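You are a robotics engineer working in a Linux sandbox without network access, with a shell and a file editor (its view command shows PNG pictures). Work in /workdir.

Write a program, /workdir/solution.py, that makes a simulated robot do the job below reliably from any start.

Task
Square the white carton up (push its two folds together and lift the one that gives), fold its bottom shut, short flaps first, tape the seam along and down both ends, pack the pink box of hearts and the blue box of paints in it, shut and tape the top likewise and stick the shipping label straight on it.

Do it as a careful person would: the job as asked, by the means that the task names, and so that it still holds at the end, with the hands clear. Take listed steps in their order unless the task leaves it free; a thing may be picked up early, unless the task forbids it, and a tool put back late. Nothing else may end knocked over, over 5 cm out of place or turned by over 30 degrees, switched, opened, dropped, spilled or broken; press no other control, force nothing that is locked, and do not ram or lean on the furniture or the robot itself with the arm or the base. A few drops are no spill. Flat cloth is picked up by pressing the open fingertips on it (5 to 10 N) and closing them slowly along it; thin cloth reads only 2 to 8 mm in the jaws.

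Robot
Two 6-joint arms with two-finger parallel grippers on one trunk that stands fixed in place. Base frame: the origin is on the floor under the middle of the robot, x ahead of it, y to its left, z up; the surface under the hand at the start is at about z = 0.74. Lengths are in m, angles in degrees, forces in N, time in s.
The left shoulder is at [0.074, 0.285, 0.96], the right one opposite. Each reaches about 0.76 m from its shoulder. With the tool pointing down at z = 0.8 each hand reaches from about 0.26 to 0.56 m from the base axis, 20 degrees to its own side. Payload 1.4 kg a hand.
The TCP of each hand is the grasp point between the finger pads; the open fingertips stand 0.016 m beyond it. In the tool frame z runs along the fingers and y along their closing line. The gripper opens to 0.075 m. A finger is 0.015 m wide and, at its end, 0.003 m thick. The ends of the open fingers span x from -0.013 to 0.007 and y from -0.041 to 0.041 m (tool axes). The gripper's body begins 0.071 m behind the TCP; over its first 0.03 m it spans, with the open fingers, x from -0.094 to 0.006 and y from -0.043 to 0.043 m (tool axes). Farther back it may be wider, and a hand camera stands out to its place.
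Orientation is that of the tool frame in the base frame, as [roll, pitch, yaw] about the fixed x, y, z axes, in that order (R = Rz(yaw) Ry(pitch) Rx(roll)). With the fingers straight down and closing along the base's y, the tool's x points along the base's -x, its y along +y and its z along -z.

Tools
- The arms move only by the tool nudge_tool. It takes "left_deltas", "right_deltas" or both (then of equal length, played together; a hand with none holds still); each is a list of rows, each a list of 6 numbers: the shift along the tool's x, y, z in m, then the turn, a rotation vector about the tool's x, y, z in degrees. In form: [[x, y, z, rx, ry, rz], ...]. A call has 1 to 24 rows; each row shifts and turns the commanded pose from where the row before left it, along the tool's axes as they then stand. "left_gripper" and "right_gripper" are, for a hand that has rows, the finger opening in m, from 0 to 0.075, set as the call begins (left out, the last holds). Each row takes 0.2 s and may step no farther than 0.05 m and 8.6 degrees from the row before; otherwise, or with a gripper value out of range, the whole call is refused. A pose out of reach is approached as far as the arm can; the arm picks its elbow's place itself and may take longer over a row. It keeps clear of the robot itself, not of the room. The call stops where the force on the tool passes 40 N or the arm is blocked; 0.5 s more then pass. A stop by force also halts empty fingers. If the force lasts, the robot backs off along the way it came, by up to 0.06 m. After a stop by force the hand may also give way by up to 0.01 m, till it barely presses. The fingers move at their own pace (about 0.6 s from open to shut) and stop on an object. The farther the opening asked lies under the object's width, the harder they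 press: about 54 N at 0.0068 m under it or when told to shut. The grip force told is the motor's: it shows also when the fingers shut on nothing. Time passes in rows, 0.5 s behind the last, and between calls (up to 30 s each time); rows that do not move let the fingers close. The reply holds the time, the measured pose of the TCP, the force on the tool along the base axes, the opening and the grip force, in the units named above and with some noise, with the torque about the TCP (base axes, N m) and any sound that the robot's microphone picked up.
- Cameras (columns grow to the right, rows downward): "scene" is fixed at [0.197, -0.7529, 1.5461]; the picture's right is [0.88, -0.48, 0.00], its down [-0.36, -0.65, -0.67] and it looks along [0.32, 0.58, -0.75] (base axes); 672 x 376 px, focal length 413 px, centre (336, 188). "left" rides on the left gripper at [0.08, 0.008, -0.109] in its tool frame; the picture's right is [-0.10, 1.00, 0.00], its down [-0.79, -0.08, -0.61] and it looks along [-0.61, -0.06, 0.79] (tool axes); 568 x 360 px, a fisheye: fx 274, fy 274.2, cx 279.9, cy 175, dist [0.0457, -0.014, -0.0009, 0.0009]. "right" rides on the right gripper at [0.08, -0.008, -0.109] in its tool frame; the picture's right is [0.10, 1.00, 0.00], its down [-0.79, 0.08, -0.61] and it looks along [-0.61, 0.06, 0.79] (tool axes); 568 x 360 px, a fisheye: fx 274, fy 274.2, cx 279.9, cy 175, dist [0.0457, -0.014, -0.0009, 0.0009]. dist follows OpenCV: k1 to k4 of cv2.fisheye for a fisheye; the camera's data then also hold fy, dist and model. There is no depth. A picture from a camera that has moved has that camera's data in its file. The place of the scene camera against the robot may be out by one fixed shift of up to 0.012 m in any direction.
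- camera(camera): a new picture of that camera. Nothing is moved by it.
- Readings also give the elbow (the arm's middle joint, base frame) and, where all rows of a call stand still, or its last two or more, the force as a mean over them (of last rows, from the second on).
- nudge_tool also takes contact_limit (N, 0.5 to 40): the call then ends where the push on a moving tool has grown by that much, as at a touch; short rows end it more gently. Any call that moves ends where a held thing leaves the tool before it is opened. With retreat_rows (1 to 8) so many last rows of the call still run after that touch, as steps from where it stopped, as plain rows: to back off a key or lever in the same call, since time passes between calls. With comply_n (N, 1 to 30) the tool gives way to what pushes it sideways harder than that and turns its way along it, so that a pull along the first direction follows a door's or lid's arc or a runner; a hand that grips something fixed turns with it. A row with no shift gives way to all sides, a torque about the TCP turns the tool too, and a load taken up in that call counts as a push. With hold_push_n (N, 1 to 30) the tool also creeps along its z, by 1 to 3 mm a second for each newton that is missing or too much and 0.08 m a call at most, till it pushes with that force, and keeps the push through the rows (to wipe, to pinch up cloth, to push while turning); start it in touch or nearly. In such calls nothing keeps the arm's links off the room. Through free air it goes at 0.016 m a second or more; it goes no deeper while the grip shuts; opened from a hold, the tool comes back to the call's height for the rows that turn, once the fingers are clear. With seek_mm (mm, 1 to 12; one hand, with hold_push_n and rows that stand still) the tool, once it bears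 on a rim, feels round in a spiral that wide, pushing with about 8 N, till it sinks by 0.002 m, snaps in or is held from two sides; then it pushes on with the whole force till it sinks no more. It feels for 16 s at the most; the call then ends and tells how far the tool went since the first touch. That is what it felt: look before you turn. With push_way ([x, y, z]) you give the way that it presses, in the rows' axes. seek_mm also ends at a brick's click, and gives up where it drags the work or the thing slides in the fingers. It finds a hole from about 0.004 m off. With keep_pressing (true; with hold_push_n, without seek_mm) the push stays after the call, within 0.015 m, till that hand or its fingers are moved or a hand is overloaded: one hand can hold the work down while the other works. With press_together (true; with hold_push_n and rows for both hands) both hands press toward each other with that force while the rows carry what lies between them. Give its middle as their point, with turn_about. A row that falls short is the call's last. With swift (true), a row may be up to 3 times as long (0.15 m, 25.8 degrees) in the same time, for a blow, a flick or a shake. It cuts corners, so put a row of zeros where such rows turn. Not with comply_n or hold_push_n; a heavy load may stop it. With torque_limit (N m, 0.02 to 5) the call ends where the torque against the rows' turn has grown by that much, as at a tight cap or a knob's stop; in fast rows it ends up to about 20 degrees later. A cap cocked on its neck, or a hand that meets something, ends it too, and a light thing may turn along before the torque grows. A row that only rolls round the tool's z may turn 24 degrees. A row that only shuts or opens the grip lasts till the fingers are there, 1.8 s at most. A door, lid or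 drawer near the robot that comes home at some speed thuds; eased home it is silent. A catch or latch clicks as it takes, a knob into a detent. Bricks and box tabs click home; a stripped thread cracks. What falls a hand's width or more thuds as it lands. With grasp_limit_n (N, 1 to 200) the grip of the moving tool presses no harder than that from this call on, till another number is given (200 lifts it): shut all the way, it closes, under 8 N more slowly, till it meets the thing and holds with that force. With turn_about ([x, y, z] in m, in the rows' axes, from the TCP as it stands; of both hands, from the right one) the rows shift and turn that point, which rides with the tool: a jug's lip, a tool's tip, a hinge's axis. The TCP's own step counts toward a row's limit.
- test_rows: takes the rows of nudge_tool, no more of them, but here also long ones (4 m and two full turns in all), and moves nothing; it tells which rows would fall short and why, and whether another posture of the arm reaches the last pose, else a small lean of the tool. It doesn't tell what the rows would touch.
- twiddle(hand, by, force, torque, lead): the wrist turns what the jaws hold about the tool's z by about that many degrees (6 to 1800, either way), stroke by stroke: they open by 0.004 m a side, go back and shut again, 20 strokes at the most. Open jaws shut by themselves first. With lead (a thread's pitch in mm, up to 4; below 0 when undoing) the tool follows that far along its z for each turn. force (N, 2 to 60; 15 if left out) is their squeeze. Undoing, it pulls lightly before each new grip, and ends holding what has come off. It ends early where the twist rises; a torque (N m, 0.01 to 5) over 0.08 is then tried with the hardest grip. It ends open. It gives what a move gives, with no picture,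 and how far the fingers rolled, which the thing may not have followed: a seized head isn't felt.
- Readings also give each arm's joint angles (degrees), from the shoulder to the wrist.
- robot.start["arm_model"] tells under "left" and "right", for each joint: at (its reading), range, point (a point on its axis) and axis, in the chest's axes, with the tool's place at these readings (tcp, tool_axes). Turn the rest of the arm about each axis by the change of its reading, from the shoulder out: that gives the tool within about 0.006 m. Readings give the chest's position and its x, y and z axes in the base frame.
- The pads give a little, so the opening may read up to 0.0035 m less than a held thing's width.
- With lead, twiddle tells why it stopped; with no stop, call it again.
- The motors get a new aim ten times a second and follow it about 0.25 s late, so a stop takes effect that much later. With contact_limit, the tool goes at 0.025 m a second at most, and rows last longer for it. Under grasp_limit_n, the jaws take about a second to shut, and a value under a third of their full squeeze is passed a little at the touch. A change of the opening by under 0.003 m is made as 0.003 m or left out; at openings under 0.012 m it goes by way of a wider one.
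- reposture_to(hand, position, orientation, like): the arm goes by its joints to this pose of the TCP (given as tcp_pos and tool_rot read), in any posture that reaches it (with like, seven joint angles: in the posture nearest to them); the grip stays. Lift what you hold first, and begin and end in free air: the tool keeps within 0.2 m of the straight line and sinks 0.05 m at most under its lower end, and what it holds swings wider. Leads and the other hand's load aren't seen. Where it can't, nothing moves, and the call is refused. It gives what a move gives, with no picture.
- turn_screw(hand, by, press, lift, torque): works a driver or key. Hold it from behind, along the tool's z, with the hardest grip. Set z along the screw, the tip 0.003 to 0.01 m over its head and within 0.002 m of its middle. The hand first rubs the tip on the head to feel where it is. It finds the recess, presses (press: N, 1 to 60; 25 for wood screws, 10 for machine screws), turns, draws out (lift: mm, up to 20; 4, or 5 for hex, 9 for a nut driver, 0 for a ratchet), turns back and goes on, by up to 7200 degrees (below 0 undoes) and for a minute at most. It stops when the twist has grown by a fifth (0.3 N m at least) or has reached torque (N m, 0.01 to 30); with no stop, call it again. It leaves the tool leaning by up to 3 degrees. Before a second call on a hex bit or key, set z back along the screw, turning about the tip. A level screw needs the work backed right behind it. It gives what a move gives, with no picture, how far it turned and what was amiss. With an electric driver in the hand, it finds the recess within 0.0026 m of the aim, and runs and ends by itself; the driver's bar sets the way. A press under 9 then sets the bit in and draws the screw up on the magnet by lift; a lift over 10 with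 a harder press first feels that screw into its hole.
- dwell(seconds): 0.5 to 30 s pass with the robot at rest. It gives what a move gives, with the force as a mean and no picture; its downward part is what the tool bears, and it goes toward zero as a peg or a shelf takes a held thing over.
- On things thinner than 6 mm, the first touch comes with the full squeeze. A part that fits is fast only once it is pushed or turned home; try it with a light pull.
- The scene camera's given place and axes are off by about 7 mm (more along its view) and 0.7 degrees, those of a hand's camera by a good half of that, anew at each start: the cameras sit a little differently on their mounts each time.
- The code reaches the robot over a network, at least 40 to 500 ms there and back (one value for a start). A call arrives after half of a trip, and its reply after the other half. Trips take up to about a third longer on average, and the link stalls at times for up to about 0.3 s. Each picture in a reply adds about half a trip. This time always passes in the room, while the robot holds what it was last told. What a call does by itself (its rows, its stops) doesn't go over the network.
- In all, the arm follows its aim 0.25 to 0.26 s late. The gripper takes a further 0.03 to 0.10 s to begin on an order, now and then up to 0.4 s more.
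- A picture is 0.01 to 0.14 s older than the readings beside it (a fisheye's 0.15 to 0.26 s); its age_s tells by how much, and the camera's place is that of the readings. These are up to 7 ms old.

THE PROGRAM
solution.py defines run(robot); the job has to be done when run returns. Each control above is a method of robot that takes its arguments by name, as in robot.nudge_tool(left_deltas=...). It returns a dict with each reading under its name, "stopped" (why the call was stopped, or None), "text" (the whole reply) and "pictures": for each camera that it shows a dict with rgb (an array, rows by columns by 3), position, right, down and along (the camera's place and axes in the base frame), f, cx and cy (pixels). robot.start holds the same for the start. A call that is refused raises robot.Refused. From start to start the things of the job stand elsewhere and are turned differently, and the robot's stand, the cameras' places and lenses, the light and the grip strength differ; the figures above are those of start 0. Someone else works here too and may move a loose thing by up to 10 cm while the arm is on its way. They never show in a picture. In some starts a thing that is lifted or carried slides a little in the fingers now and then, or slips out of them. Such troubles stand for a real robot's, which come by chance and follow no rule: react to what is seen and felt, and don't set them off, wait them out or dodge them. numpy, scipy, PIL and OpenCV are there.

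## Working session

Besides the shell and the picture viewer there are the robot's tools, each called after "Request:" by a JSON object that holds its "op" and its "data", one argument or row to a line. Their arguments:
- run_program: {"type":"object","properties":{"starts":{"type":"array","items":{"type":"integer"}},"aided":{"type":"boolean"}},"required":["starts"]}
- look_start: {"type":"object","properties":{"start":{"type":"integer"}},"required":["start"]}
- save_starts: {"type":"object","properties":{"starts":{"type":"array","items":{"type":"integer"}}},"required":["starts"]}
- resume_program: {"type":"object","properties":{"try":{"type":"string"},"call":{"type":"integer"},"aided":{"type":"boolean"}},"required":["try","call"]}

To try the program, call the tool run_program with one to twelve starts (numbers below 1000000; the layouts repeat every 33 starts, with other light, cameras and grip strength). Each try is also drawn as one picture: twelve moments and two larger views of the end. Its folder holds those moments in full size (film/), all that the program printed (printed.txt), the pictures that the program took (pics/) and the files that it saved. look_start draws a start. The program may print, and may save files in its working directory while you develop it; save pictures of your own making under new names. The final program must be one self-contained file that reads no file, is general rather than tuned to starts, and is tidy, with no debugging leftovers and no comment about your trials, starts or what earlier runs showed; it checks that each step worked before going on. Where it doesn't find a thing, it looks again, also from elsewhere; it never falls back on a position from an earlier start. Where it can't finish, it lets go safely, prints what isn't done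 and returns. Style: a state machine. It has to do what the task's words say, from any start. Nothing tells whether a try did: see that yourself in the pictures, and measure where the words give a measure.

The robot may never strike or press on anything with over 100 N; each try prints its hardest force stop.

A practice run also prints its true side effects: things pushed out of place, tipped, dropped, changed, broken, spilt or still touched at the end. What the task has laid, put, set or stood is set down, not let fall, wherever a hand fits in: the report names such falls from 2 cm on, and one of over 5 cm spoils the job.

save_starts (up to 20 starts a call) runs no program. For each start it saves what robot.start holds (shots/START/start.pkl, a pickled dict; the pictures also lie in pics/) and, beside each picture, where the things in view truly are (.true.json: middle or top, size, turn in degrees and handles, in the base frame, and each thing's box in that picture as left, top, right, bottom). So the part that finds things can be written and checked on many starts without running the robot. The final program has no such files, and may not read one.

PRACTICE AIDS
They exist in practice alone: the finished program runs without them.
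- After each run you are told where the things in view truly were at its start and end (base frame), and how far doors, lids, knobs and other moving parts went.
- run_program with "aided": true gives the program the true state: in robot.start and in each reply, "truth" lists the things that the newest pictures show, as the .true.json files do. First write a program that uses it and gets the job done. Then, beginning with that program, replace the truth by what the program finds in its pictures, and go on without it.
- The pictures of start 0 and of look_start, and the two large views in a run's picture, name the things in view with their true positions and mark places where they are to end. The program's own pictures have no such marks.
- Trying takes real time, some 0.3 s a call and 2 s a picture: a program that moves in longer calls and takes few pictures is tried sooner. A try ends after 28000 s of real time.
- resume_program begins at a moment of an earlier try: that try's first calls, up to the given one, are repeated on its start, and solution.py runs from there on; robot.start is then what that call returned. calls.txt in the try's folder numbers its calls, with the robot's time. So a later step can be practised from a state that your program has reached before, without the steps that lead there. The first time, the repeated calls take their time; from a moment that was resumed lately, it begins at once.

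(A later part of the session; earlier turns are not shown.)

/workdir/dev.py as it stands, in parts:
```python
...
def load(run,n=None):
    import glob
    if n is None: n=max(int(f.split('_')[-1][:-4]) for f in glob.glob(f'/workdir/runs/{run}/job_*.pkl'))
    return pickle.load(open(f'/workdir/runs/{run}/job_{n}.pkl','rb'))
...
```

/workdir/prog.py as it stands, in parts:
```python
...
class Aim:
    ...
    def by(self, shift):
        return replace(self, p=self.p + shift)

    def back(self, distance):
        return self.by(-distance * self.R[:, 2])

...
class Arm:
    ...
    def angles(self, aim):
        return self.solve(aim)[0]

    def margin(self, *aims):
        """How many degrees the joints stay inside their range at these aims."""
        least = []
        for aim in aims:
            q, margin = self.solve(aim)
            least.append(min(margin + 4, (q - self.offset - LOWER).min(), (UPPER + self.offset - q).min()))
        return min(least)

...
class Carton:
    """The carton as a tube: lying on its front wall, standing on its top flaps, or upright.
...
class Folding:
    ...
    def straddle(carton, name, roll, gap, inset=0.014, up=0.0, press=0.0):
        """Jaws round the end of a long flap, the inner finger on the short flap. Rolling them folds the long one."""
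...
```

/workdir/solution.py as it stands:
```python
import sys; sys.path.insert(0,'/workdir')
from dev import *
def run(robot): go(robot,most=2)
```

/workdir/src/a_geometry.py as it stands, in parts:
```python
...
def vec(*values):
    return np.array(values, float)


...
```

```bash
cd /workdir; ./lt 120 200 087_start9 | cut -c1-200; echo; ./lt 215 300 087_start4 | cut -c1-250
```

```text
#120 over_bend:1738 r e[-1 19 25] 6d F[1 0 -10] R13 g49 L70/8 BW=68 |420 41 743 y-87 t1
#121 over_bend:1739 l e[1 2 1] 1d F[0 -1 0] R4 g0 BW=69 |420 41 742 y-87 t0
#122 over_bend:1742 r e[3 18 4] 3d F[0 -4 -5] R9 g50 L48/6 BW=45 |424 7 742 y-89 t0
#123 over_bend:1742 r e[4 7 17] 3d F[0 0 -9] R12 g50 L59/7 BW=45 |424 7 742 y-89 t0
#124 over_bend:1742 r e[3 2 27] 3d F[1 3 -13] R21 g50 L86/7 BW=45 |424 7 742 y-89 t0
#125 over_bend:1743 r e[0 3 0] 1d F[0 0 -1] R1 g50 |424 6 742 y-89 t0
   fit card slr s0.75 [433,1,-88,85,0,0,0,0] +- [0.5,0.5,0.3,0.4]
== #128 196s square_up
== #128 196s stand_up
#130 tumble:1749 r e[-4 0 -4] 0d F[-1 -1 0] R1 g0 |424 6 742 y-89 t0
#132 tumble:1749 l e[-11 3 -8] 2d F[4 -5 -3] R1 g0 |424 6 742 y-89 t0
#133 tumble:1750 l e[2 2 -2] 0d F[0 -1 0] R3 g0 r e[0 -1 -3] 1d F[1 0 1] R3 g0 |424 6 742 y-89 t0
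#134 tumble:1750 l e[-6 0 -2] 1d F[0 -1 0] R3 g0 r e[-6 0 -3] 0d F[0 0 0] R2 g0 |424 6 742 y-89 t0
#135 tumble:1752 l e[2 -2 3] 1d F[1 -4 0] R5 g0 r e[3 -2 2] 1d F[1 5 -1] R4 g0 |433 4 743 y-89 t1
#136 tumble:1752 l e[0 -1 2] 1d F[0 -8 0] R8 g0 r e[2 -2 2] 1d F[0 8 0] R7 g0 |431 5 743 y-88 t1
#137 tumble:1759 l e[1 -1 0] 0d F[1 -8 1] R7 g0 r e[6 0 9] 3d F[0 7 0] R7 g0 |432 3 825 y-87 t4
#138 tumble:1761 l e[-1 -3 0] 1d F[1 -7 1] R9 g0 r e[8 -2 1] 2d F[-2 6 1] R6 g0 |366 -32 841 y-86 t47
#139 tumble:1761 l e[-1 -2 1] 1d F[0 -7 1] R9 g0 r e[5 -1 -1] 2d F[-1 6 2] R5 g0 |329 -61 893 y-86 t92
#140 tumble:1763 l e[-4 -1 -1] 1d F[1 -7 1] R7 g0 r e[2 -1 0] 1d F[0 7 1] R7 g0 |327 -60 871 y-86 t92
#141 tumble:1763 l e[0 -3 14] 3d F[0 -8 -2] R11 g0 r e[3 -2 8] 1d F[1 8 -1] R8 g0 BW=102 Bt=2 |330 -55 861 y-87
#142 tumble:1764 l e[-3 0 -5] 1d F[0 1 0] R3 g0 r e[3 1 -1] 0d F[-1 -1 0] R4 g0 BW=102 Bt=2 |329 -55 861 y-87
#143 tumble:1765 l e[1 2 2] 0d F[1 -2 -1] R2 g0 r e[-2 1 -2] 1d F[0 0 0] R3 g0 BW=102 Bt=2 |329 -55 861 y-87
== #143 235s place_carton
#144 hover:1841 l e[-3 -1 -4] 1d F[0 0 2] R5 g60 BW=102 Bt=2 |329 -55 861 y-87
#145 hover:1841 r e[-2 0 -6] 1d F[0 0 1] R3 g60 BW=102 Bt=2 |329 -55 861 y-87
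   fit card slr s0.67 [407,-73,-88,80,-3,-8,0,3] +- [0.3,0.8,0.2,0.7]
   fit card slr s0.18 [360,-115,-92,130,5,-2,7,-5] +- [2.0,1.6,0.6,2.3]
   fit card slr s0.61 [407,-71,-88,78,-6,-7,0,-9] +- [0.3,0.8,0.2,0.8]
   fit card slr s0.66 [407,-71,-88,78,-10,11,0,-8] +- [0.3,0.8,0.2,0.7]
   fit card slr s0.58 [406,-80,-88,85,-1,16,0,-10] +- [0.3,0.8,0.2,0.7]
   fit card slr s0.14 [449,-117,-94,50,-4,8,-9,-3] +- [1.0,1.1,0.6,1.0]
   fit card slr s0.63 [407,-70,-87,77,7,-4,-1,12] +- [0.3,0.8,0.2,0.8]
== #148 245s fold_short_flaps
#149 hover:1841 l e[-1 2 -3] 1d F[0 0 1] R4 g60 r e[0 3 1] 0d F[0 0 -1] R2 g60 BW=102 Bt=2 |329 -55 861 y-87
#150 short_flaps:1849 r e[-3 2 -6] 1d F[0 0 1] R1 g60 BW=102 Bt=2 |329 -55 861 y-87
#151 short_flaps:1849 r e[0 1 2] 0d F[0 0 0] R1 g60 BW=102 Bt=2 |329 -55 861 y-87
#152 short_flaps:1850 r e[2 1 3] 1d F[0 0 0] R2 g3 |316 -71 861 y-79
#153 short_flaps:1851 r e[2 1 1] 1d F[0 0 -3] R8 g3 |316 -71 861 y-79
#154 push_flap:1825 l e[-1 1 -2] 0d F[0 0 1] R3 g60 |316 -71 861 y-79
#155 push_flap:1827 l e[-2 0 3] 1d F[0 -4 -4] R9 g60 r e[1 0 2] 0d F[0 3 -3] R4 g3 Fb=-3 Lb=38 |316 -73 861 y-79
#156 push_flap:1827 l e[3 4 13] 1d F[1 -3 -9] R12 g60 L44/4 r e[2 -2 1] 1d F[0 1 -3] R5 g3 Fb=-7 Lb=64 |318 -76 861 y-80
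#157 push_flap:1827 l e[13 1 11] 3d F[-1 0 -8] R14 g60 L58/4 r e[2 -2 2] 1d F[0 0 -3] R3 g3 Bb=-3 Lb=110 Bt=2 |322 -77 861 y-82
#158 push_flap:1829 l e[0 2 -1] 0d F[0 0 0] R2 g60 r e[1 -1 1] 1d F[0 0 -3] R8 g3 Lb=58 Bt=2 |323 -75 861 y-83
#159 short_flaps:1854 l e[-3 3 -5] 1d F[0 0 2] R1 g0 Lb=58 Bt=2 |323 -75 861 y-83
#160 short_flaps:1855 l e[-3 2 -3] 0d F[0 0 1] R3 g0 Lb=58 Bt=2 |323 -75 861 y-83
#161 short_flaps:1856 r e[0 -1 1] 1d F[0 0 -1] R2 g60 Lb=58 Bt=2 |323 -75 861 y-83
#162 push_flap:1825 r e[1 0 -1] 0d F[0 0 0] R4 g60 Lb=58 Bt=2 |323 -75 861 y-83
#163 push_flap:1827 l e[-2 1 -1] 1d F[0 -3 1] R5 g0 r e[3 -1 2] 1d F[-1 4 -3] R6 g60 Lb=58 Rb=34 |324 -71 861 y-82
#164 push_flap:1827 l e[-1 1 -1] 0d F[0 -1 1] R3 g0 r e[1 2 -2] 1d F[-1 1 -2] R4 g60 Bb=-2 Lb=58 Rb=80 |324 -72 861 y-83
#165 push_flap:1827 l e[1 0 1] 0d F[0 0 1] R2 g0 r e[-3 -5 -4] 1d F[-1 -1 -2] R5 g60 Bb=-2 Lb=58 Rb=123 Ft=4 |319 -74 861 y-83
#166 push_flap:1829 l e[-3 2 -5] 1d F[0 0 1] R1 g0 r e[2 1 -1] 0d F[-1 0 0] R2 g60 Lb=58 Rb=64 |323 -77 861 y-83
#167 short_flaps:1858 l e[-2 -1 1] 0d F[0 0 0] R3 g0 r e[0 0 -2] 0d F[0 0 0] R4 g60 Lb=58 Rb=64 |323 -77 861 y-83
   fit card slr s0.79 [401,-75,-84,86,62,56,-1,3] +- [0.4,0.8,0.2,0.7]
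== #170 279s fold_long_flaps
!! SETBACK  the right hand cannot reach [ 0.36 -0.31  1.  ] line 406
== #170 279s recover
#171 back_off:542 l e[0 0 0] 0d F[0 0 0] R0 g25 Lb=58 Rb=64 |323 -77 861 y-83
#172 back_off:548 l e[0 -2 -3] 0d F[0 1 2] R4 g25 Lb=58 Rb=64 |323 -77 861 y-83
#173 back_off:548 r e[5 -1 -1] 1d F[-1 0 1] R4 g60 Lb=58 Rb=64 |323 -77 861 y-83
== #173 286s fold_long_flaps
!! SETBACK  the right hand cannot reach [ 0.36 -0.27  1.02] line 406
== #173 286s recover
== #173 286s fold_long_flaps
!! SETBACK  the right hand cannot reach [ 0.36 -0.27  1.02] line 406

#215 r e[-1 0 0] 0d F[0 0 -1] R2 g22 Bb=38 Fb=47 Lb=88 |314 -84 861 y-89
#216 let_r e[-1 -1 0] 0d F[0 0 -1] R1 g60 Bb=38 Fb=47 Lb=88 |314 -84 861 y-89
#217 r e[2 -1 3] 1d F[0 0 -1] R1 g60 Bb=38 Fb=47 Lb=88 Rb=87 |314 -84 861 y-89
== #219 472s take_gun
#222 pick:1424 r e[0 -3 1] 1d F[0 0 0] R3 g60 Bb=38 Fb=47 Lb=88 Rb=87 |314 -84 861 y-89
#225 r e[0 -1 1] 1d F[0 0 0] R1 g60 Bb=38 Fb=47 Lb=88 Rb=87 |314 -84 861 y-89
#226 r e[-1 1 -1] 0d F[0 0 0] R2 g60 Bb=38 Fb=47 Lb=88 |314 -84 861 y-89
#227 r e[0 0 -1] 0d F[0 0 1] R3 g60 Bb=38 Fb=47 Lb=88 |314 -84 861 y-89
#228 pick:1432 r e[0 0 -1] 0d F[0 0 1] R2 g22 Bb=38 Fb=47 Lb=88 |314 -84 861 y-89
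#229 r e[1 -1 2] 0d F[0 0 0] R6 g22 Bb=38 Fb=47 Lb=88 Rb=87 |314 -84 861 y-89
== #229 500s tape
#231 hold_flaps:1958 r e[0 -2 3] 1d F[2 1 -1] R3 g22 Bb=38 Fb=47 Lb=88 Rb=87 |314 -84 861 y-89
#232 hold_flaps:1958 l e[-3 1 -2] 1d F[0 0 0] R5 g75 Bb=38 Fb=47 Lb=88 Rb=87 |314 -84 861 y-89
#233 hold_flaps:1959 l e[0 1 0] 0d F[0 -1 0] R2 g75 Bb=38 Fb=47 Lb=88 Rb=87 |314 -84 861 y-89
#234 hold_flaps:1959 l e[-1 0 -1] 0d F[0 0 0] R1 g75 Bb=38 Fb=47 Lb=88 Rb=87 |314 -84 861 y-89
#235 hold_flaps:1960 l e[1 1 4] 0d F[0 -1 -4] R5 g75 Bb=53 Fb=54 Lb=88 Rb=88 |314 -85 861 y-89
#236 press_flaps:1797 l e[4 -3 6] 2d F[0 0 -6] R9 g60 L54/3 Bb=64 Fb=69 Rb=88 |314 -85 861 y-89
#237 press_flaps:1797 l e[7 -3 4] 2d F[-1 1 -9] R10 g44 L72/6 Bb=84 Fb=87 |311 -85 861 y-89
#238 press_flaps:1798 l e[6 -3 5] 2d F[-1 1 -12] R11 g44 L81/10 |311 -85 861 y-89
#239 press_flaps:1798 l e[5 -4 5] 2d F[-1 1 -12] R13 g44 L83/9 |311 -85 861 y-89
#240 r e[-1 -2 -2] 0d F[4 2 -3] R2 g22 |311 -85 861 y-89
#241 r e[5 -1 9] 2d F[6 3 -6] R6 g22 L45/5 |311 -85 861 y-89
#242 r e[-1 0 -3] 0d F[0 0 0] R8 g22 L53/5 |311 -85 861 y-89
#243 r e[-1 -3 -3] 1d F[3 7 -3] R10 g22 L65/8 |310 -84 861 y-89 >> ['heard: rip']
#244 r e[-1 -3 -3] 0d F[2 6 -2] R8 g22 L64/7 |310 -84 861 y-89 >> ['heard: rip']
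#245 r e[0 -2 -3] 0d F[-1 5 0] R10 g22 L65/8 |310 -84 861 y-89 >> ['heard: rip']
#246 r e[3 1 2] 1d F[-1 1 0] R7 g22 L49/4 |310 -84 861 y-89
#247 r e[6 2 4] 1d F[-3 -1 2] R6 g22 L49/4 |310 -84 861 y-89
#248 r e[-2 4 -2] 1d F[-2 0 1] R6 g22 L42/4 |310 -84 861 y-89
#249 r e[-8 -1 -5] 1d F[0 0 -9] R7 g22 L55/8 |309 -84 861 y-89 >> ['heard: rip']
#250 r e[-2 2 -8] 1d F[-2 0 -8] R6 g22 L51/8 |309 -84 861 y-89 >> ['heard: rip']
#251 along_seam:1980 l e[0 1 -4] 1d F[0 0 1] R3 g44 |310 -84 861 y-89
#252 along_seam:1981 l e[-1 0 2] 1d F[1 0 -1] R3 g0 |310 -84 861 y-89
#253 r e[3 9 -5] 2d F[-2 0 -8] R6 g22 L46/8 |311 -84 861 y-89 >> ['heard: rip']
#254 r e[2 4 -3] 1d F[-2 0 -9] R6 g22 |311 -84 861 y-89 >> ['heard: rip']
#255 r e[1 -2 -2] 0d F[-1 1 -10] R6 g22 |311 -84 861 y-89 >> ['heard: rip,rip']
#256 r e[1 -3 2] 1d F[-1 1 -10] R6 g22 |311 -84 861 y-89 >> ['heard: rip']
#257 r e[1 -1 4] 1d F[-1 1 -7] R6 g22 |311 -84 861 y-89 >> ['heard: rip']
#258 r e[1 3 5] 1d F[0 0 -6] R6 g22 |311 -84 861 y-89 >> ['heard: rip']
#260 down_left_wall:1987 l e[-7 0 -1] 1d F[0 1 1] R1 g0 G11/7/8/4 |311 -84 861 y-89
#261 down_left_wall:1988 l e[-5 -1 0] 1d F[0 0 1] R1 g0 G9/5/6/2 |311 -84 861 y-89
#262 down_left_wall:1989 l e[-5 3 1] 1d F[1 -1 -6] R10 g0 G7/4/1/-3 Bt=2 |312 -84 861 y-89
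#263 down_left_wall:1990 l e[1 -2 2] 1d F[0 0 0] R12 g0 L80/8 G7/3/-2/-6 Bt=2 |312 -84 861 y-89 >> ['left hand out of reach,approached as far as the arm can: row 2 (row 2: the arm would meet the o
!! SETBACK  a hand fell short of its way line 529
== #263 596s recover
#265 back_off:542 l e[0 -10 7] 2d F[0 2 0] R2 g25 G8/4/8/4 Bt=2 |312 -84 861 y-89
#266 back_off:548 l e[-1 0 -12] 1d F[0 1 3] R3 g25 G8/4/8/4 Bt=2 |312 -84 861 y-89
#267 back_off:548 r e[1 0 -68] 1d F[0 0 -5] R5 g22 L102/11 G8/-18/8/-18 Bt=2 |312 -84 861 y-89 >> ['right hand out of reach,approached as far as the arm can: row 2 (row 2: the arm would meet the o
!! SETBACK  a hand fell short of its way line 529
== #267 603s recover
#268 back_off:548 l e[0 0 -20] 0d F[0 0 1] R2 g25 G8/8/5/5 Bt=2 |312 -84 861 y-89 >> ['left hand out of reach,approached as far as the arm can: row 1 (row 1: the arm would meet the other arm; shor
!! SETBACK  a hand fell short of its way line 529
```

```bash
cd /workdir && ./lt 0 215 087_start4 | grep -E "^==|fit card|SETBACK" | cut -c1-120; cat t19.py; cat src/a_geometry.py | sed -n 1,232p | grep -n "def \|^[A-Z_]* *[,=]"
```

```text
== #0 0s survey
== #28 47s clear_work_place
== #52 113s clear_work_place
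== #70 152s clear_work_place
== #70 152s place_sheet
== #83 173s place_sheet
== #83 173s open_sheet
   fit card slr s0.88 [427,11,-91,29,0,0,0,0] +- [0.7,0.6,0.3,0.1]
== #110 225s square_up
   fit card slr s0.87 [432,-14,-90,86,0,0,0,0] +- [0.6,0.5,0.3,0.3]
== #128 261s square_up
== #128 261s stand_up
== #143 309s place_carton
   fit card slr s0.73 [407,-69,-92,86,-2,-6,1,3] +- [0.4,0.7,0.2,0.6]
== #149 324s fold_short_flaps
   fit card slr s0.79 [406,-72,-90,88,64,63,-2,1] +- [0.4,0.7,0.2,0.6]
== #171 367s fold_long_flaps
   fit card slr s0.83 [380,-84,-89,90,88,87,39,43] +- [0.4,0.7,0.3,0.6]
== #202 441s take_gun
from dryrun import *
job=make(9)
for st in('upright','bottom up'):
  for x,dy,az in((0.39,0,-91),(0.41,0,-91),(0.41,0.012,-88),(0.41,-0.012,-94),(0.41,-0.015,-88),(0.41,0.015,-94),(0.44,0,-91),(0.45,0.01,-88)):
    y=0.8*(x-0.4)-(0.1 if st=='upright' else 0.078)+dy;job.scene.carton=Carton(st,vec(x,y,az,90,90,90,90,90));t=time.time();T=Taping.planned(job.scene)
    print(st,x,round(y,3),az,'%.2f slant %.0f pitch %.0f'%(T.leeway(),T.slant,T.pitch),(T.hold.p-job.scene.carton.rim).round(3),T.hold.R[:,2].round(2),'%.1fs'%(time.time()-t))
22:X, Y, Z = np.eye(3)
23:ZERO = np.zeros(3)
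24:LEVEL = X + Y
25:TABLE = 0.74
28:def vec(*values):
32:def norm(v):
36:def unit(v):
40:def sin(angle):
44:def cos(angle):
48:def wrap(angle, period=360):
52:def heading(angle):
56:def azimuth(v):
60:def at_height(p, z):
64:def turn(axis, angle=1.0):
69:def turn_between(a, b):
74:def frame(z, x):
80:def tool(bearing, tilt, roll=0.0):
92:    def distance(self, points):
96:    def corners(self):
101:def cheapest(plans, failure):
109:def refine(cost, start, low, high, random):
120:def beads(start, end, radius, count):
125:def placed(spheres, p, R):
133:SIDES = {'left': 1, 'right': -1}
134:LOWER = vec(-148, -88, 2, -88, 2, -118)
135:UPPER = vec(173, 118, 175, 88, 178, 118)
136:UPPER_ARM, FOREARM, ELBOW_STEP, WRIST_LINK = 0.264, 0.245, 0.06, 0.074
137:WRIST_TO_TCP = vec(0.044, 0, 0.1663)
138:TIP = vec(-0.003, 0, 0.016)
139:OPEN = 0.075
140:ROBOT_BODY = [Block(vec(-0.05, 0, 0.45), vec(0.4, 0.9, 0.8)), Block(vec(-0.045, 0, 1.3), vec(0.14, 0.14, 1)),
144:def shoulder(side):
148:def linkage(side, q):
154:    def pitched(angle):
171:def forward(side, q):
175:def inverse(side, p, R):
193:def jacobian(side, q, point):
199:def hand_spheres(gap):
213:def arm_spheres(side, q, hand):
228:def sphere_gap(a, b):
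```

```bash
cd /workdir && cat > t21.py <<'E'
from dev import *
job,st,T=load('087_start9',170)
F=job.folding;R=job.right;L=job.left
print(R.offset,L.offset)
for stance in('bottom up','upright'):
 for az in(-96,-93,-90,-87,-84):
  for x,y in((0.41,-0.07 if stance!='upright' else -0.092),(0.39,-0.1)):
    c=Carton(stance,vec(x,y,az,90,60,60,0,0));o=[]
    for n,a in(('left',L),('right',R)):
        ab=F.straddle(c,n,0,0.05,0.025,0.045)
        o.append([round(a.margin(x)) for x in(ab.back(0.075),ab.back(0.06),ab.by(0.03*Z),ab,F.straddle(c,n,0,0.05,0.025),F.straddle(c,n,40,0.022),F.straddle(c,n,76,0.022),F.straddle(c,n,76,0.034).back(0.06))])
    print(stance,az,x,y,o,R.angles(ab.back(0.075)).round())
E
python3 t21.py; sed -n 20,131p src/a_geometry.py
```

```text
[-1.024  0.926  0.163  2.173 -0.134 -0.499] [ 0.    -0.026 -0.513 -5.351 -2.597 -1.25 ]
bottom up -96 0.41 -0.07 [[20, 24, 26, 26, 26, 31, 9, -1], [18, 20, 23, 23, 23, 22, 21, 21]] [-10.   1. 117.  72.  23. -85.]
bottom up -96 0.39 -0.1 [[24, 25, 29, 29, 29, 34, 14, 7], [3, 10, 21, 21, 21, 21, 20, 22]] [ -18.    3.  116.   88.   25. -103.]
bottom up -93 0.41 -0.07 [[24, 25, 28, 28, 28, 33, 13, 4], [10, 18, 21, 21, 21, 21, 21, 21]] [-10.   6. 112.  80.  23. -93.]
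bottom up -93 0.39 -0.1 [[26, 27, 31, 31, 31, 37, 17, 11], [-2, 4, 20, 20, 20, 20, 20, 16]] [ -17.    8.  112.   93.   26. -109.]
bottom up -90 0.41 -0.07 [[25, 26, 30, 30, 30, 36, 16, 9], [4, 10, 21, 21, 21, 20, 20, 20]] [ -10.   12.  106.   86.   24. -101.]
bottom up -90 0.39 -0.1 [[27, 28, 33, 33, 33, 40, 20, 15], [-7, -1, 20, 20, 20, 21, 21, 10]] [ -17.   12.  107.   97.   28. -114.]
bottom up -87 0.41 -0.07 [[27, 28, 32, 32, 32, 39, 19, 13], [-2, 4, 20, 20, 20, 20, 20, 13]] [ -10.   16.  101.   93.   26. -107.]
bottom up -87 0.39 -0.1 [[29, 30, 35, 35, 35, 43, 23, 18], [-11, -6, 12, 19, 21, 21, 21, 5]] [ -17.   16.  103.  101.   30. -118.]
bottom up -84 0.41 -0.07 [[28, 29, 34, 34, 34, 42, 22, 17], [-8, -3, 17, 20, 20, 21, 21, 6]] [ -10.   21.   96.   98.   27. -112.]
bottom up -84 0.39 -0.1 [[31, 33, 38, 38, 38, 46, 26, 21], [-15, -10, 5, 12, 20, 22, 21, 0]] [ -16.   20.   98.  105.   31. -122.]
upright -96 0.41 -0.092 [[24, 25, 28, 28, 28, 33, 12, 4], [22, 21, 21, 21, 21, 21, 21, 21]] [-15.  11. 124.  66.  24. -97.]
upright -96 0.39 -0.1 [[25, 25, 29, 29, 29, 34, 14, 7], [15, 22, 21, 21, 21, 21, 20, 22]] [ -18.    9.  126.   71.   25. -103.]
upright -93 0.41 -0.092 [[25, 26, 29, 30, 30, 35, 15, 8], [15, 21, 20, 20, 20, 20, 20, 22]] [ -15.   16.  118.   73.   25. -104.]
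upright -93 0.39 -0.1 [[26, 27, 31, 31, 31, 37, 17, 11], [9, 15, 20, 20, 20, 20, 20, 23]] [ -18.   14.  122.   77.   27. -109.]
upright -90 0.41 -0.092 [[26, 27, 32, 32, 32, 38, 18, 12], [9, 14, 20, 20, 20, 20, 20, 23]] [ -15.   20.  113.   79.   27. -109.]
upright -90 0.39 -0.1 [[27, 28, 33, 33, 33, 40, 20, 15], [4, 9, 20, 20, 20, 21, 21, 24]] [ -17.   18.  117.   82.   28. -114.]
upright -87 0.41 -0.092 [[28, 29, 34, 34, 34, 41, 21, 16], [4, 9, 21, 21, 21, 21, 21, 19]] [ -14.   24.  108.   84.   28. -114.]
upright -87 0.39 -0.1 [[29, 30, 35, 35, 35, 43, 23, 18], [0, 4, 21, 21, 21, 21, 21, 18]] [ -17.   22.  112.   86.   30. -119.]
upright -84 0.41 -0.092 [[30, 31, 36, 36, 36, 44, 24, 20], [0, 4, 22, 22, 22, 22, 22, 13]] [ -14.   28.  103.   89.   30. -119.]
upright -84 0.39 -0.1 [[31, 33, 38, 38, 38, 46, 26, 21], [-4, 0, 20, 20, 20, 22, 22, 12]] [ -16.   26.  108.   91.   31. -122.]
# ---------------------------------------------------------------- geometry

X, Y, Z = np.eye(3)
ZERO = np.zeros(3)
LEVEL = X + Y
TABLE = 0.74


def vec(*values):
    return np.array(values, float)


def norm(v):
    return np.linalg.norm(v, axis=-1)


def unit(v):
    return v / np.maximum(norm(v), 1e-12)[..., None]


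def sin(angle):
    return np.sin(np.radians(angle))


def cos(angle):
    return np.cos(np.radians(angle))


def wrap(angle, period=360):
    return (angle + period / 2) % period - period / 2


def heading(angle):
    return vec(cos(angle), sin(angle), 0)


def azimuth(v):
    return np.degrees(np.arctan2(v[1], v[0]))


def at_height(p, z):
    return vec(p[0], p[1], z)


def turn(axis, angle=1.0):
    """The rotation by the rotation vector axis * angle."""
    return Rotation.from_rotvec(axis * angle, degrees=True).as_matrix()


def turn_between(a, b):
    """The rotation vector from orientation a to b, in a's axes."""
    return Rotation.from_matrix(a.T @ b).as_rotvec(degrees=True)


def frame(z, x):
    z = unit(z)
    x = unit(x - z * (x @ z))
    return np.column_stack([x, np.cross(z, x), z])


def tool(bearing, tilt, roll=0.0):
    """A hand whose fingers point down, raised by tilt toward bearing and rolled about themselves."""
    return turn(Z, bearing) @ turn(Y, 180 - tilt) @ turn(Z, roll)


@dataclass
class Block:
    """An upright box: its middle, its size and the bearing of its first side."""
    middle: np.ndarray
    size: np.ndarray
    bearing: float = 0.0

    def distance(self, points):
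        local = np.abs((points - self.middle) @ turn(Z, self.bearing)) - self.size / 2
        return norm(np.maximum(local, 0)) + np.minimum(local.max(-1), 0)

    def corners(self):
        signs = np.array(list(product((-0.5, 0.5), repeat=3)))
        return self.middle + (signs * self.size) @ turn(Z, self.bearing).T


def cheapest(plans, failure):
    """The plan with the least cost, which is its first item, without that cost."""
    best = min(plans, key=lambda plan: plan[0], default=[np.inf])
    if not np.isfinite(best[0]):
        raise Setback(failure)
    return best[1:]


def refine(cost, start, low, high, random):
    """The values between two bounds that cost least, sought by ever narrower random trials, and their cost."""
    best, spread = start, (high - low) / 6
    for _ in range(14):
        trials = np.vstack([best, np.clip(best + spread * random.normal(size=(40, len(start))), low, high)])
        costs = [cost(trial) for trial in trials]
        elite = trials[np.argsort(costs)[:7]]
        best, spread = elite[0], 0.65 * spread + 0.35 * elite.std(0)
    return best, min(costs)


def beads(start, end, radius, count):
    """A row of spheres (x, y, z, radius)."""
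    return np.c_[np.linspace(start, end, count), np.full(count, radius)]


def placed(spheres, p, R):
    """Spheres given in the frame (p, R), in the base frame; p and R may be stacks."""
    middles = spheres[..., :3] @ np.swapaxes(R, -1, -2) + p[..., None, :]
    return np.concatenate([middles, np.broadcast_to(spheres[..., 3:], middles[..., :1].shape)], -1)


# ---------------------------------------------------------------- kinematics
```

```bash
cd /workdir && cat src/d_fitting.py src/e_things.py; ls runs/086_start9/ runs/086_start9/pics | tail -40
```

```text
# ---------------------------------------------------------------- fitting shapes to pictures

# For each colour, mixes of red, green and blue of which one is higher on the thing than round it.
CONTRAST = {'white': [(-0.6, 0, 1.2)], 'red': [(0.6, -1.2, 0.6)], 'blue': [(-0.6, 0, 0.6)],
            'card': [(-0.6, 0, 1.2), (0.2, 0.3, 0), (-0.15, -0.2, 0)]}


def likeness(view, colour):
    """How much each pixel looks like a colour, from 0 to 1."""
    red, green, blue = np.moveaxis(cv2.GaussianBlur(view.rgb.astype(np.float32), (0, 0), 0.7) + 6, -1, 0)
    warm, cool = np.log(red / green), np.log(blue / green)

    def over(value, limit, width):
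        return np.clip((value - limit) / width + 0.5, 0, 1)

    grey = over(0.15, np.maximum(np.abs(warm), np.abs(cool)), 0.08) * over(0.2, warm - cool, 0.1)
    rosy = over(warm + cool, 0.22, 0.15) * over(warm, 0.1, 0.1) * over(red, 60, 20)
    sky = over(cool - warm, 0.5, 0.2) * over(blue, 60, 20)
    return {'white': grey * over(green, 95, 30), 'red': rosy, 'blue': sky,
            'dark': over(100, np.maximum(red, green), 30) * over(0.3, np.abs(warm - cool), 0.2),
            'wood': over(warm - cool, 0.24, 0.1) * over(-0.1, cool, 0.08) * over(warm, 0.03, 0.06)}[colour]


def fused(views, image, points):
    """The mean of an image of each view at points, over the views that show them, and the weight of that mean."""
    total, weight = np.zeros((2, *points.shape[:-1]), np.float32)
    for view in views:
        pixels = view.project(points)
        shown = view.sample(view.free, pixels) * np.float32(unit(view.position - points)[..., 2] ** 2)
        total += shown * view.sample(image(view), pixels)
        weight += shown
    return total / np.maximum(weight, 1e-3), weight


def search(views, layers, reach, allowed, bearings=range(0, 180, 5)):
    """The place (x, y, bearing) on the table where all layers of a pattern show best.

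    A layer is a colour, a height, and a function that tells where (along, across) the colour is to be (above 0)
    and not to be (below 0).
    """
    step = 0.003
    grid, rim = table_grid(0, step), int(reach / step)
    rows, columns = np.nonzero(allowed(grid))
    grid = grid[max(rows.min() - rim, 0):rows.max() + rim, max(columns.min() - rim, 0):columns.max() + rim]
    barred = ~allowed(grid)
    seen = [fused(views, lambda view: likeness(view, colour), grid + z * Z) for colour, z, _ in layers]
    offsets = step * np.arange(-rim, rim + 1)
    patch, best = np.stack(np.meshgrid(offsets, offsets), -1), (-np.inf, None)
    for bearing in bearings:
        along, across = np.moveaxis(patch @ turn(Z, bearing)[:2, :2], -1, 0)
        score = 1
        for (share, weight), (_, _, pattern) in zip(seen, layers):
            sign = np.sign(np.float32(pattern(along, across)))
            kernel = sign / np.float32(np.where(sign > 0, (sign > 0).sum(), max((sign < 0).sum(), 1)))
            image = 0.3 + (share - 0.3) * np.minimum(weight * 5, 1)
            score = score * np.maximum(cv2.filter2D(image, -1, kernel), 0)
        score[barred] = -1
        if score.max() > best[0]:
            best = score.max(), vec(*grid.reshape(-1, 3)[score.argmax(), :2], bearing)
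    return best[1]


def within(along, across, length, width):
    return (np.abs(along) < length / 2) & (np.abs(across) < width / 2)


def rectangle(length, width, rim=0.016):
    return lambda along, across: (2.0 * within(along, across, length, width)
                                  - within(along, across, length + 2 * rim, width + 2 * rim))


def quad(middle, half_side, rise):
    return [middle - half_side, middle + half_side, middle + half_side + rise, middle - half_side + rise]


def box_faces(low, high):
    corners = np.array(list(product(*zip(low, high))), float)
    return corners[[[0, 1, 3, 2], [4, 5, 7, 6], [0, 1, 5, 4], [2, 3, 7, 6], [0, 2, 6, 4], [1, 3, 7, 5]]]


def disc_faces(middle, radius):
    rim = middle + radius * np.array([heading(angle) for angle in range(0, 390, 15)])
    return np.array([[middle, *rim[k:k + 3]] for k in range(0, 24, 2)])


def posed(faces, place):
    return faces @ turn(Z, place[2]).T + at_height(place, 0)


def meets(faces, origin, rays):
    """How far along each ray the first of some four-cornered faces is met."""
    sides = np.roll(faces, -1, 1) - faces
    normals = unit(np.cross(faces[:, 2] - faces[:, 0], faces[:, 3] - faces[:, 1]))
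    inward = np.cross(normals[:, None], sides)
    with np.errstate(divide='ignore', invalid='ignore'):
        depth = ((faces[:, 0] - origin) * normals).sum(1) / (rays @ normals.T)
        depths_inside = ((origin - faces) * inward).sum(-1) + depth[..., None] * np.einsum('nc,fkc->nfk', rays, inward)
    return np.where((depths_inside >= -1e-9).all(-1) & (depth > 0), depth, np.inf).min(1)


def edge_points(faces, counts):
    edge = np.repeat(np.arange(len(counts)), counts)
    share = (np.arange(len(edge)) - np.repeat(np.cumsum(counts) - counts, counts) + 0.5) / counts[edge]
    starts, ends = faces.reshape(-1, 3)[edge], np.roll(faces, -1, 1).reshape(-1, 3)[edge]
    return starts + (ends - starts) * share[:, None], unit(ends - starts)


def outline_evidence(shape, state, spread, views, colour, reach):
    """Across each point of a shape's outline: how strong an edge shows, and how the state moves the point."""
    faces = shape(state)
    counts = np.ceil(norm(np.roll(faces, -1, 1) - faces).ravel() / 0.008).astype(int)
    points, tangents = edge_points(faces, counts)
    moved = np.array([(edge_points(shape(state + 0.01 * change), counts)[0] - points) * 100
                      for change in np.diag(spread)])
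    offsets = np.linspace(-reach, reach, 49)
    strengths, slopes = [], []
    for view in views:
        rays = points - view.position
        inward = unit(np.cross(rays, tangents))
        ahead, behind = (np.isfinite(meets(faces, view.position, unit(rays + side * inward)))
                         for side in (0.0015, -0.0015))
        inward[behind] *= -1
        use = (ahead != behind) & view.shows(points) & view.shows(points - 0.004 * inward)
        if not use.any():
            continue
        span = np.maximum(reach / 20, 1.2 * norm(rays[use]) / view.focal[0])[:, None]
        image = cv2.GaussianBlur(np.float32(view.rgb), (0, 0), 0.7)
        inner, outer = (view.project(points[use, None] + inward[use, None] * (offsets + side * span)[..., None])
                        for side in (1, -1))
        change = view.sample(image, inner) - view.sample(image, outer)
        rise = np.maximum((change @ np.float32(CONTRAST[colour]).T).max(-1) - 3, 0)
        rise *= view.sample(view.free, inner) * view.sample(view.free, outer)
        strengths.append(rise / (rise + 20))
        slopes.append((moved[:, use] * inward[use]).sum(-1).T)
    if not strengths:
        return np.zeros((0, len(offsets)), np.float32), np.zeros((0, len(state)))
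    return np.float32(np.vstack(strengths)), np.vstack(slopes)


@dataclass
class Fit:
    """A shape's state, the share of its outline that shows there, and the doubt that is left in each number."""
    state: np.ndarray
    support: float
    doubt: np.ndarray


def fit(shape, guess, spread, views, colour):
    """Moves a shape, a function from a state to faces, until its outline lies on the pictures' edges."""
    random = np.random.default_rng(0)
    state, spread = vec(*guess), vec(*spread)
    for reach in (0.036, 0.018, 0.008, 0.005):
        strength, slopes = outline_evidence(shape, state, spread, views, colour, reach)
        if len(strength) < 12:
            return Fit(state, 0.0, spread)
        smooth = cv2.GaussianBlur(strength, (0, 1), 2.0 if reach > 0.01 else 3.0)
        rows, steps = np.arange(len(smooth)), slopes * 24 / reach
        covariance = np.linalg.inv(steps.T @ steps / len(steps) / 8 ** 2 + np.eye(len(state)))
        change = np.zeros(len(state))
        for _ in range(9):
            tries = random.multivariate_normal(change, covariance, 300, method='eigh')
            tries[0] = change
            places = np.clip(24 + tries @ steps.T, 0, 47.99)
            cells, part = places.astype(int), places % 1
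            score = (smooth[rows, cells] * (1 - part) + smooth[rows, cells + 1] * part).sum(1)
            score -= 0.5 * norm(tries + (state - guess) / spread) ** 2
            elite = tries[np.argsort(-score)[:25]]
            change, covariance = elite[:5].mean(0), 0.25 * covariance + 0.75 * np.atleast_2d(np.cov(elite.T))
        state = state + change * spread
    found = cv2.dilate(strength, np.ones((1, 15)))[rows, np.clip(24 + steps @ change, 0, 48).astype(int)] > 0.35
    information = slopes[found].T @ slopes[found] / 0.004 ** 2 + np.eye(len(state))
    return Fit(state, found.mean(), spread * np.sqrt(np.diag(np.linalg.inv(information))))


# ---------------------------------------------------------------- the things

LENGTH, WIDTH, HEIGHT, CARD = 0.2, 0.14, 0.1, 0.0035
LONG_FLAP, SHORT_FLAP = 0.07, 0.066
SHEET = vec(LENGTH + WIDTH + CARD, HEIGHT + 2 * LONG_FLAP, 0.011)
BOXES = {'pink box': (vec(0.115, 0.055, 0.04), 'red'), 'blue box': (vec(0.12, 0.048, 0.035), 'blue')}
PACKING_ORDER = list(BOXES)
LABEL = vec(0.1, 0.06, 0)
FEEDER = vec(0.12, 0.118, 0.075)
FEEDER_BEHIND_LABEL = 0.033

# The gun's frame has its origin where the handle is gripped, x toward the roller and z up as it lies.
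GUN_HEIGHT = TABLE + 0.029
GUN_ROLLER, GUN_ROLL = vec(0.192, -0.029, 0), vec(0.088, 0.0275, 0)
GUN_FACES = np.vstack([box_faces((-0.1, -0.0105, -0.015), (0.027, 0.0105, 0.015)),
                       disc_faces(GUN_ROLL + 0.025 * Z, 0.037)])


def block_at(place, size, shift=ZERO):
    """The block of a thing that stands on the table, reaching down into it."""
    return Block(at_height(place, TABLE + size[2] - 0.2) + turn(Z, place[2]) @ shift, at_height(size, 0.4), place[2])


def anywhere(points):
    return (np.abs(points[..., 1] + 0.1) < 0.65) & (points[..., 0] < 0.78)


def near(place, distance):
    return lambda points: norm(points[..., :2] - place[:2]) < distance


def sheet_shape(place):
    """The two upper panels of the flat carton."""
    left, crease, right = vec(-SHEET[0] / 2, 0, 0.006), vec(WIDTH - SHEET[0] / 2, 0, 0.011), vec(SHEET[0] / 2, 0, 0.011)
    half = SHEET[1] / 2 * Y
    return posed(np.array([quad(left, half, crease - left), quad(crease, half, right - crease)]) + TABLE * Z, place)


def find_sheet(views, allowed):
    """The flat carton's middle, and the bearing from its short upper panel to its long one."""
    slit = np.array([(u, w * side, TABLE + 0.01) for u in np.linspace(-0.036, -0.024, 9)
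                     for w in np.linspace(0.06, 0.11, 10) for side in (1, -1)])

    def slit_darkness(found):
        points = posed(slit, found.state)
        shades = [view.sample(view.rgb, view.project(points))[view.shows(points), 1] for view in views]
        return np.mean([1 - np.percentile(s, 15) / np.percentile(s, 85) for s in shades if len(s) > 40] or 0)

    guess = search(views, [('white', TABLE + 0.01, rectangle(*SHEET[:2], 0.03))], 0.25, allowed)
    return max((fit(sheet_shape, guess - flip * Z, (0.01, 0.01, 4), views, 'white') for flip in (0, 180)),
               key=slit_darkness)


def box_shape(name, base=TABLE):
    size = BOXES[name][0]
    return lambda place: posed(box_faces((*-size[:2] / 2, base), (*size[:2] / 2, base + size[2])), place)


def find_box(name, views, allowed):
    size, colour = BOXES[name]

    def border(along, across):
        return rectangle(*size[:2] + 0.004, 0.03)(along, across) - 2 * within(along, across, *size[:2] - 0.012)

    layers = [(colour, TABLE + size[2] - 0.002, border), ('white', TABLE + size[2], rectangle(*size[:2] - 0.014, 0.008))]
    return fit(box_shape(name), search(views, layers, 0.1, allowed), (0.008, 0.008, 8), views, colour)


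def gun_shape(place):
    return posed(GUN_FACES + GUN_HEIGHT * Z, place)


def find_gun(views, allowed):
    def core(along, across):
        radius = np.hypot(along - GUN_ROLL[0], across - GUN_ROLL[1])
        return 2.0 * (radius < 0.036) - (radius < 0.054)

    layers = [('red', GUN_HEIGHT + 0.026, core),
              ('red', GUN_HEIGHT + 0.012, lambda along, across: rectangle(0.12, 0.026)(along + 0.038, across))]
    return fit(gun_shape, search(views, layers, 0.15, allowed, range(0, 360, 5)), (0.008, 0.008, 5), views, 'red')


def label_shape(z):
    return lambda place: posed(box_faces((*-LABEL[:2] / 2, z), (*LABEL[:2] / 2, z))[-1:], place)


def find_label(views, allowed):
    """The label on its feeder: its middle, and the bearing from its free end into the feeder."""
    z = TABLE + FEEDER[2]

    def surround(along, across):
        return within(along - FEEDER_BEHIND_LABEL, across, *FEEDER[1::-1]) - 2.0 * within(along, across, *LABEL[:2])

    layers = [('white', z, rectangle(*LABEL[:2])), ('dark', z, surround)]
    return fit(label_shape(z), search(views, layers, 0.12, allowed, range(-75, 76, 5)), (0.008, 0.008, 6), views, 'white')


def find_table(views):
    """Where the wooden table begins ahead of the robot, and where it ends on the left."""
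    grid = table_grid(TABLE, 0.004)
    warmth, weight = fused(views, lambda view: view.rgb @ np.float32([1, 0, -0.6]), grid)
    xs, ys = grid[0, :, 0], grid[:, 0, 1]
    ahead = np.median(warmth[np.abs(ys + 0.1) < 0.45], 0)
    front = xs[2 + np.argmax((ahead[4:] - ahead[:-4]) * (xs[2:-2] < 0.42) * (xs[2:-2] > 0.14))]
    redness = fused(views, lambda view: view.rgb @ np.float32([1, -1, 0]), grid)[0]
    across = np.median(redness[:, np.abs(xs - front - 0.17) < 0.15], 1)
    return front, ys[3 + np.argmax((across[:-6] - across[6:]) * (ys[3:-3] > 0.25))]


def find_leaflet(marks, things):
    """A block round the marks that stand above the table and belong to none of the things."""
    above = (marks[:, 2] > TABLE + 0.02) & (marks[:, 2] < TABLE + 0.2) & (np.abs(marks[:, 0] - 0.72) < 0.2)
    marks = marks[above & (np.abs(marks[:, 1] + 0.2) < 0.45) & np.all([b.distance(marks) > 0.03 for b in things], 0)]
    for reach in (0.3, 0.28):
        marks = marks[norm((marks - np.median(marks, 0)) * vec(2.5, 1, 0)) < reach]
    bearing = -np.degrees(np.linalg.lstsq(np.c_[marks[:, 1:], np.ones(len(marks))], marks[:, 0], rcond=None)[0][0])
    low, high = np.percentile(marks @ turn(Z, bearing), [2, 98], axis=0) + np.outer([-1, 1], vec(0.025, 0.05, 0))
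    return Block(at_height(turn(Z, bearing) @ (low + high) / 2, TABLE), at_height(high - low, 0.54), bearing)


FINDERS = {'sheet': find_sheet, 'gun': find_gun, 'label': find_label, **{name: partial(find_box, name) for name in BOXES}}

# The size of the block that each thing fills, and the shift of its middle from the thing's place.
ROOM = {'sheet': (SHEET, ZERO), 'gun': (vec(0.31, 0.125, 0.058), vec(0.055, 0.016, 0)),
        'label': (FEEDER + 0.02 * X, (FEEDER_BEHIND_LABEL - 0.01) * X), **{name: (BOXES[name][0], ZERO) for name in BOXES}}
431_scene.json
431_scene.png
432_right.json
432_right.png
434_scene.json
434_scene.png
435_right.json
435_right.png
438_scene.json
438_scene.png
440_scene.json
440_scene.png
442_scene.json
442_scene.png
444_scene.json
444_scene.png
446_scene.json
446_scene.png
448_scene.json
448_scene.png
450_scene.json
450_scene.png
452_scene.json
452_scene.png
454_scene.json
454_scene.png
456_scene.json
456_scene.png
458_scene.json
458_scene.png
460_scene.json
460_scene.png
462_scene.json
462_scene.png
464_scene.json
464_scene.png
466_scene.json
466_scene.png
468_scene.json
468_scene.png
```

```bash
cd /workdir && ls runs/086_start9/ runs/086_start9/film; ls runs/086_start9/pics | grep png | tr '\n' ' '
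```

```text
runs/086_start9/:
calls.txt
film
film.png
job_301.pkl
job_416.pkl
log.txt
pics
printed.txt
solution.py
views.pkl

runs/086_start9/film:
00_536s.png
01_564s.png
02_571s.png
03_577s.png
04_597s.png
05_605s.png
06_612s.png
07_622s.png
08_629s.png
09_633s.png
10_640s.png
11_644s.png
353_scene.png 357_left.png 359_left.png 362_scene.png 363_left.png 365_scene.png 366_left.png 368_scene.png 369_left.png 371_scene.png 372_left.png 374_scene.png 375_left.png 377_scene.png 378_left.png 380_scene.png 381_left.png 383_scene.png 384_left.png 386_scene.png 387_left.png 389_scene.png 390_left.png 395_scene.png 396_right.png 398_scene.png 399_right.png 401_scene.png 402_right.png 404_scene.png 405_right.png 407_scene.png 408_right.png 410_scene.png 411_right.png 413_scene.png 414_right.png 416_scene.png 417_right.png 419_scene.png 420_right.png 422_scene.png 423_right.png 425_scene.png 426_right.png 428_scene.png 429_right.png 431_scene.png 432_right.png 434_scene.png 435_right.png 438_scene.png 440_scene.png 442_scene.png 444_scene.png 446_scene.png 448_scene.png 450_scene.png 452_scene.png 454_scene.png 456_scene.png 458_scene.png 460_scene.png 462_scene.png 464_scene.png 466_scene.png 468_scene.png 
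```

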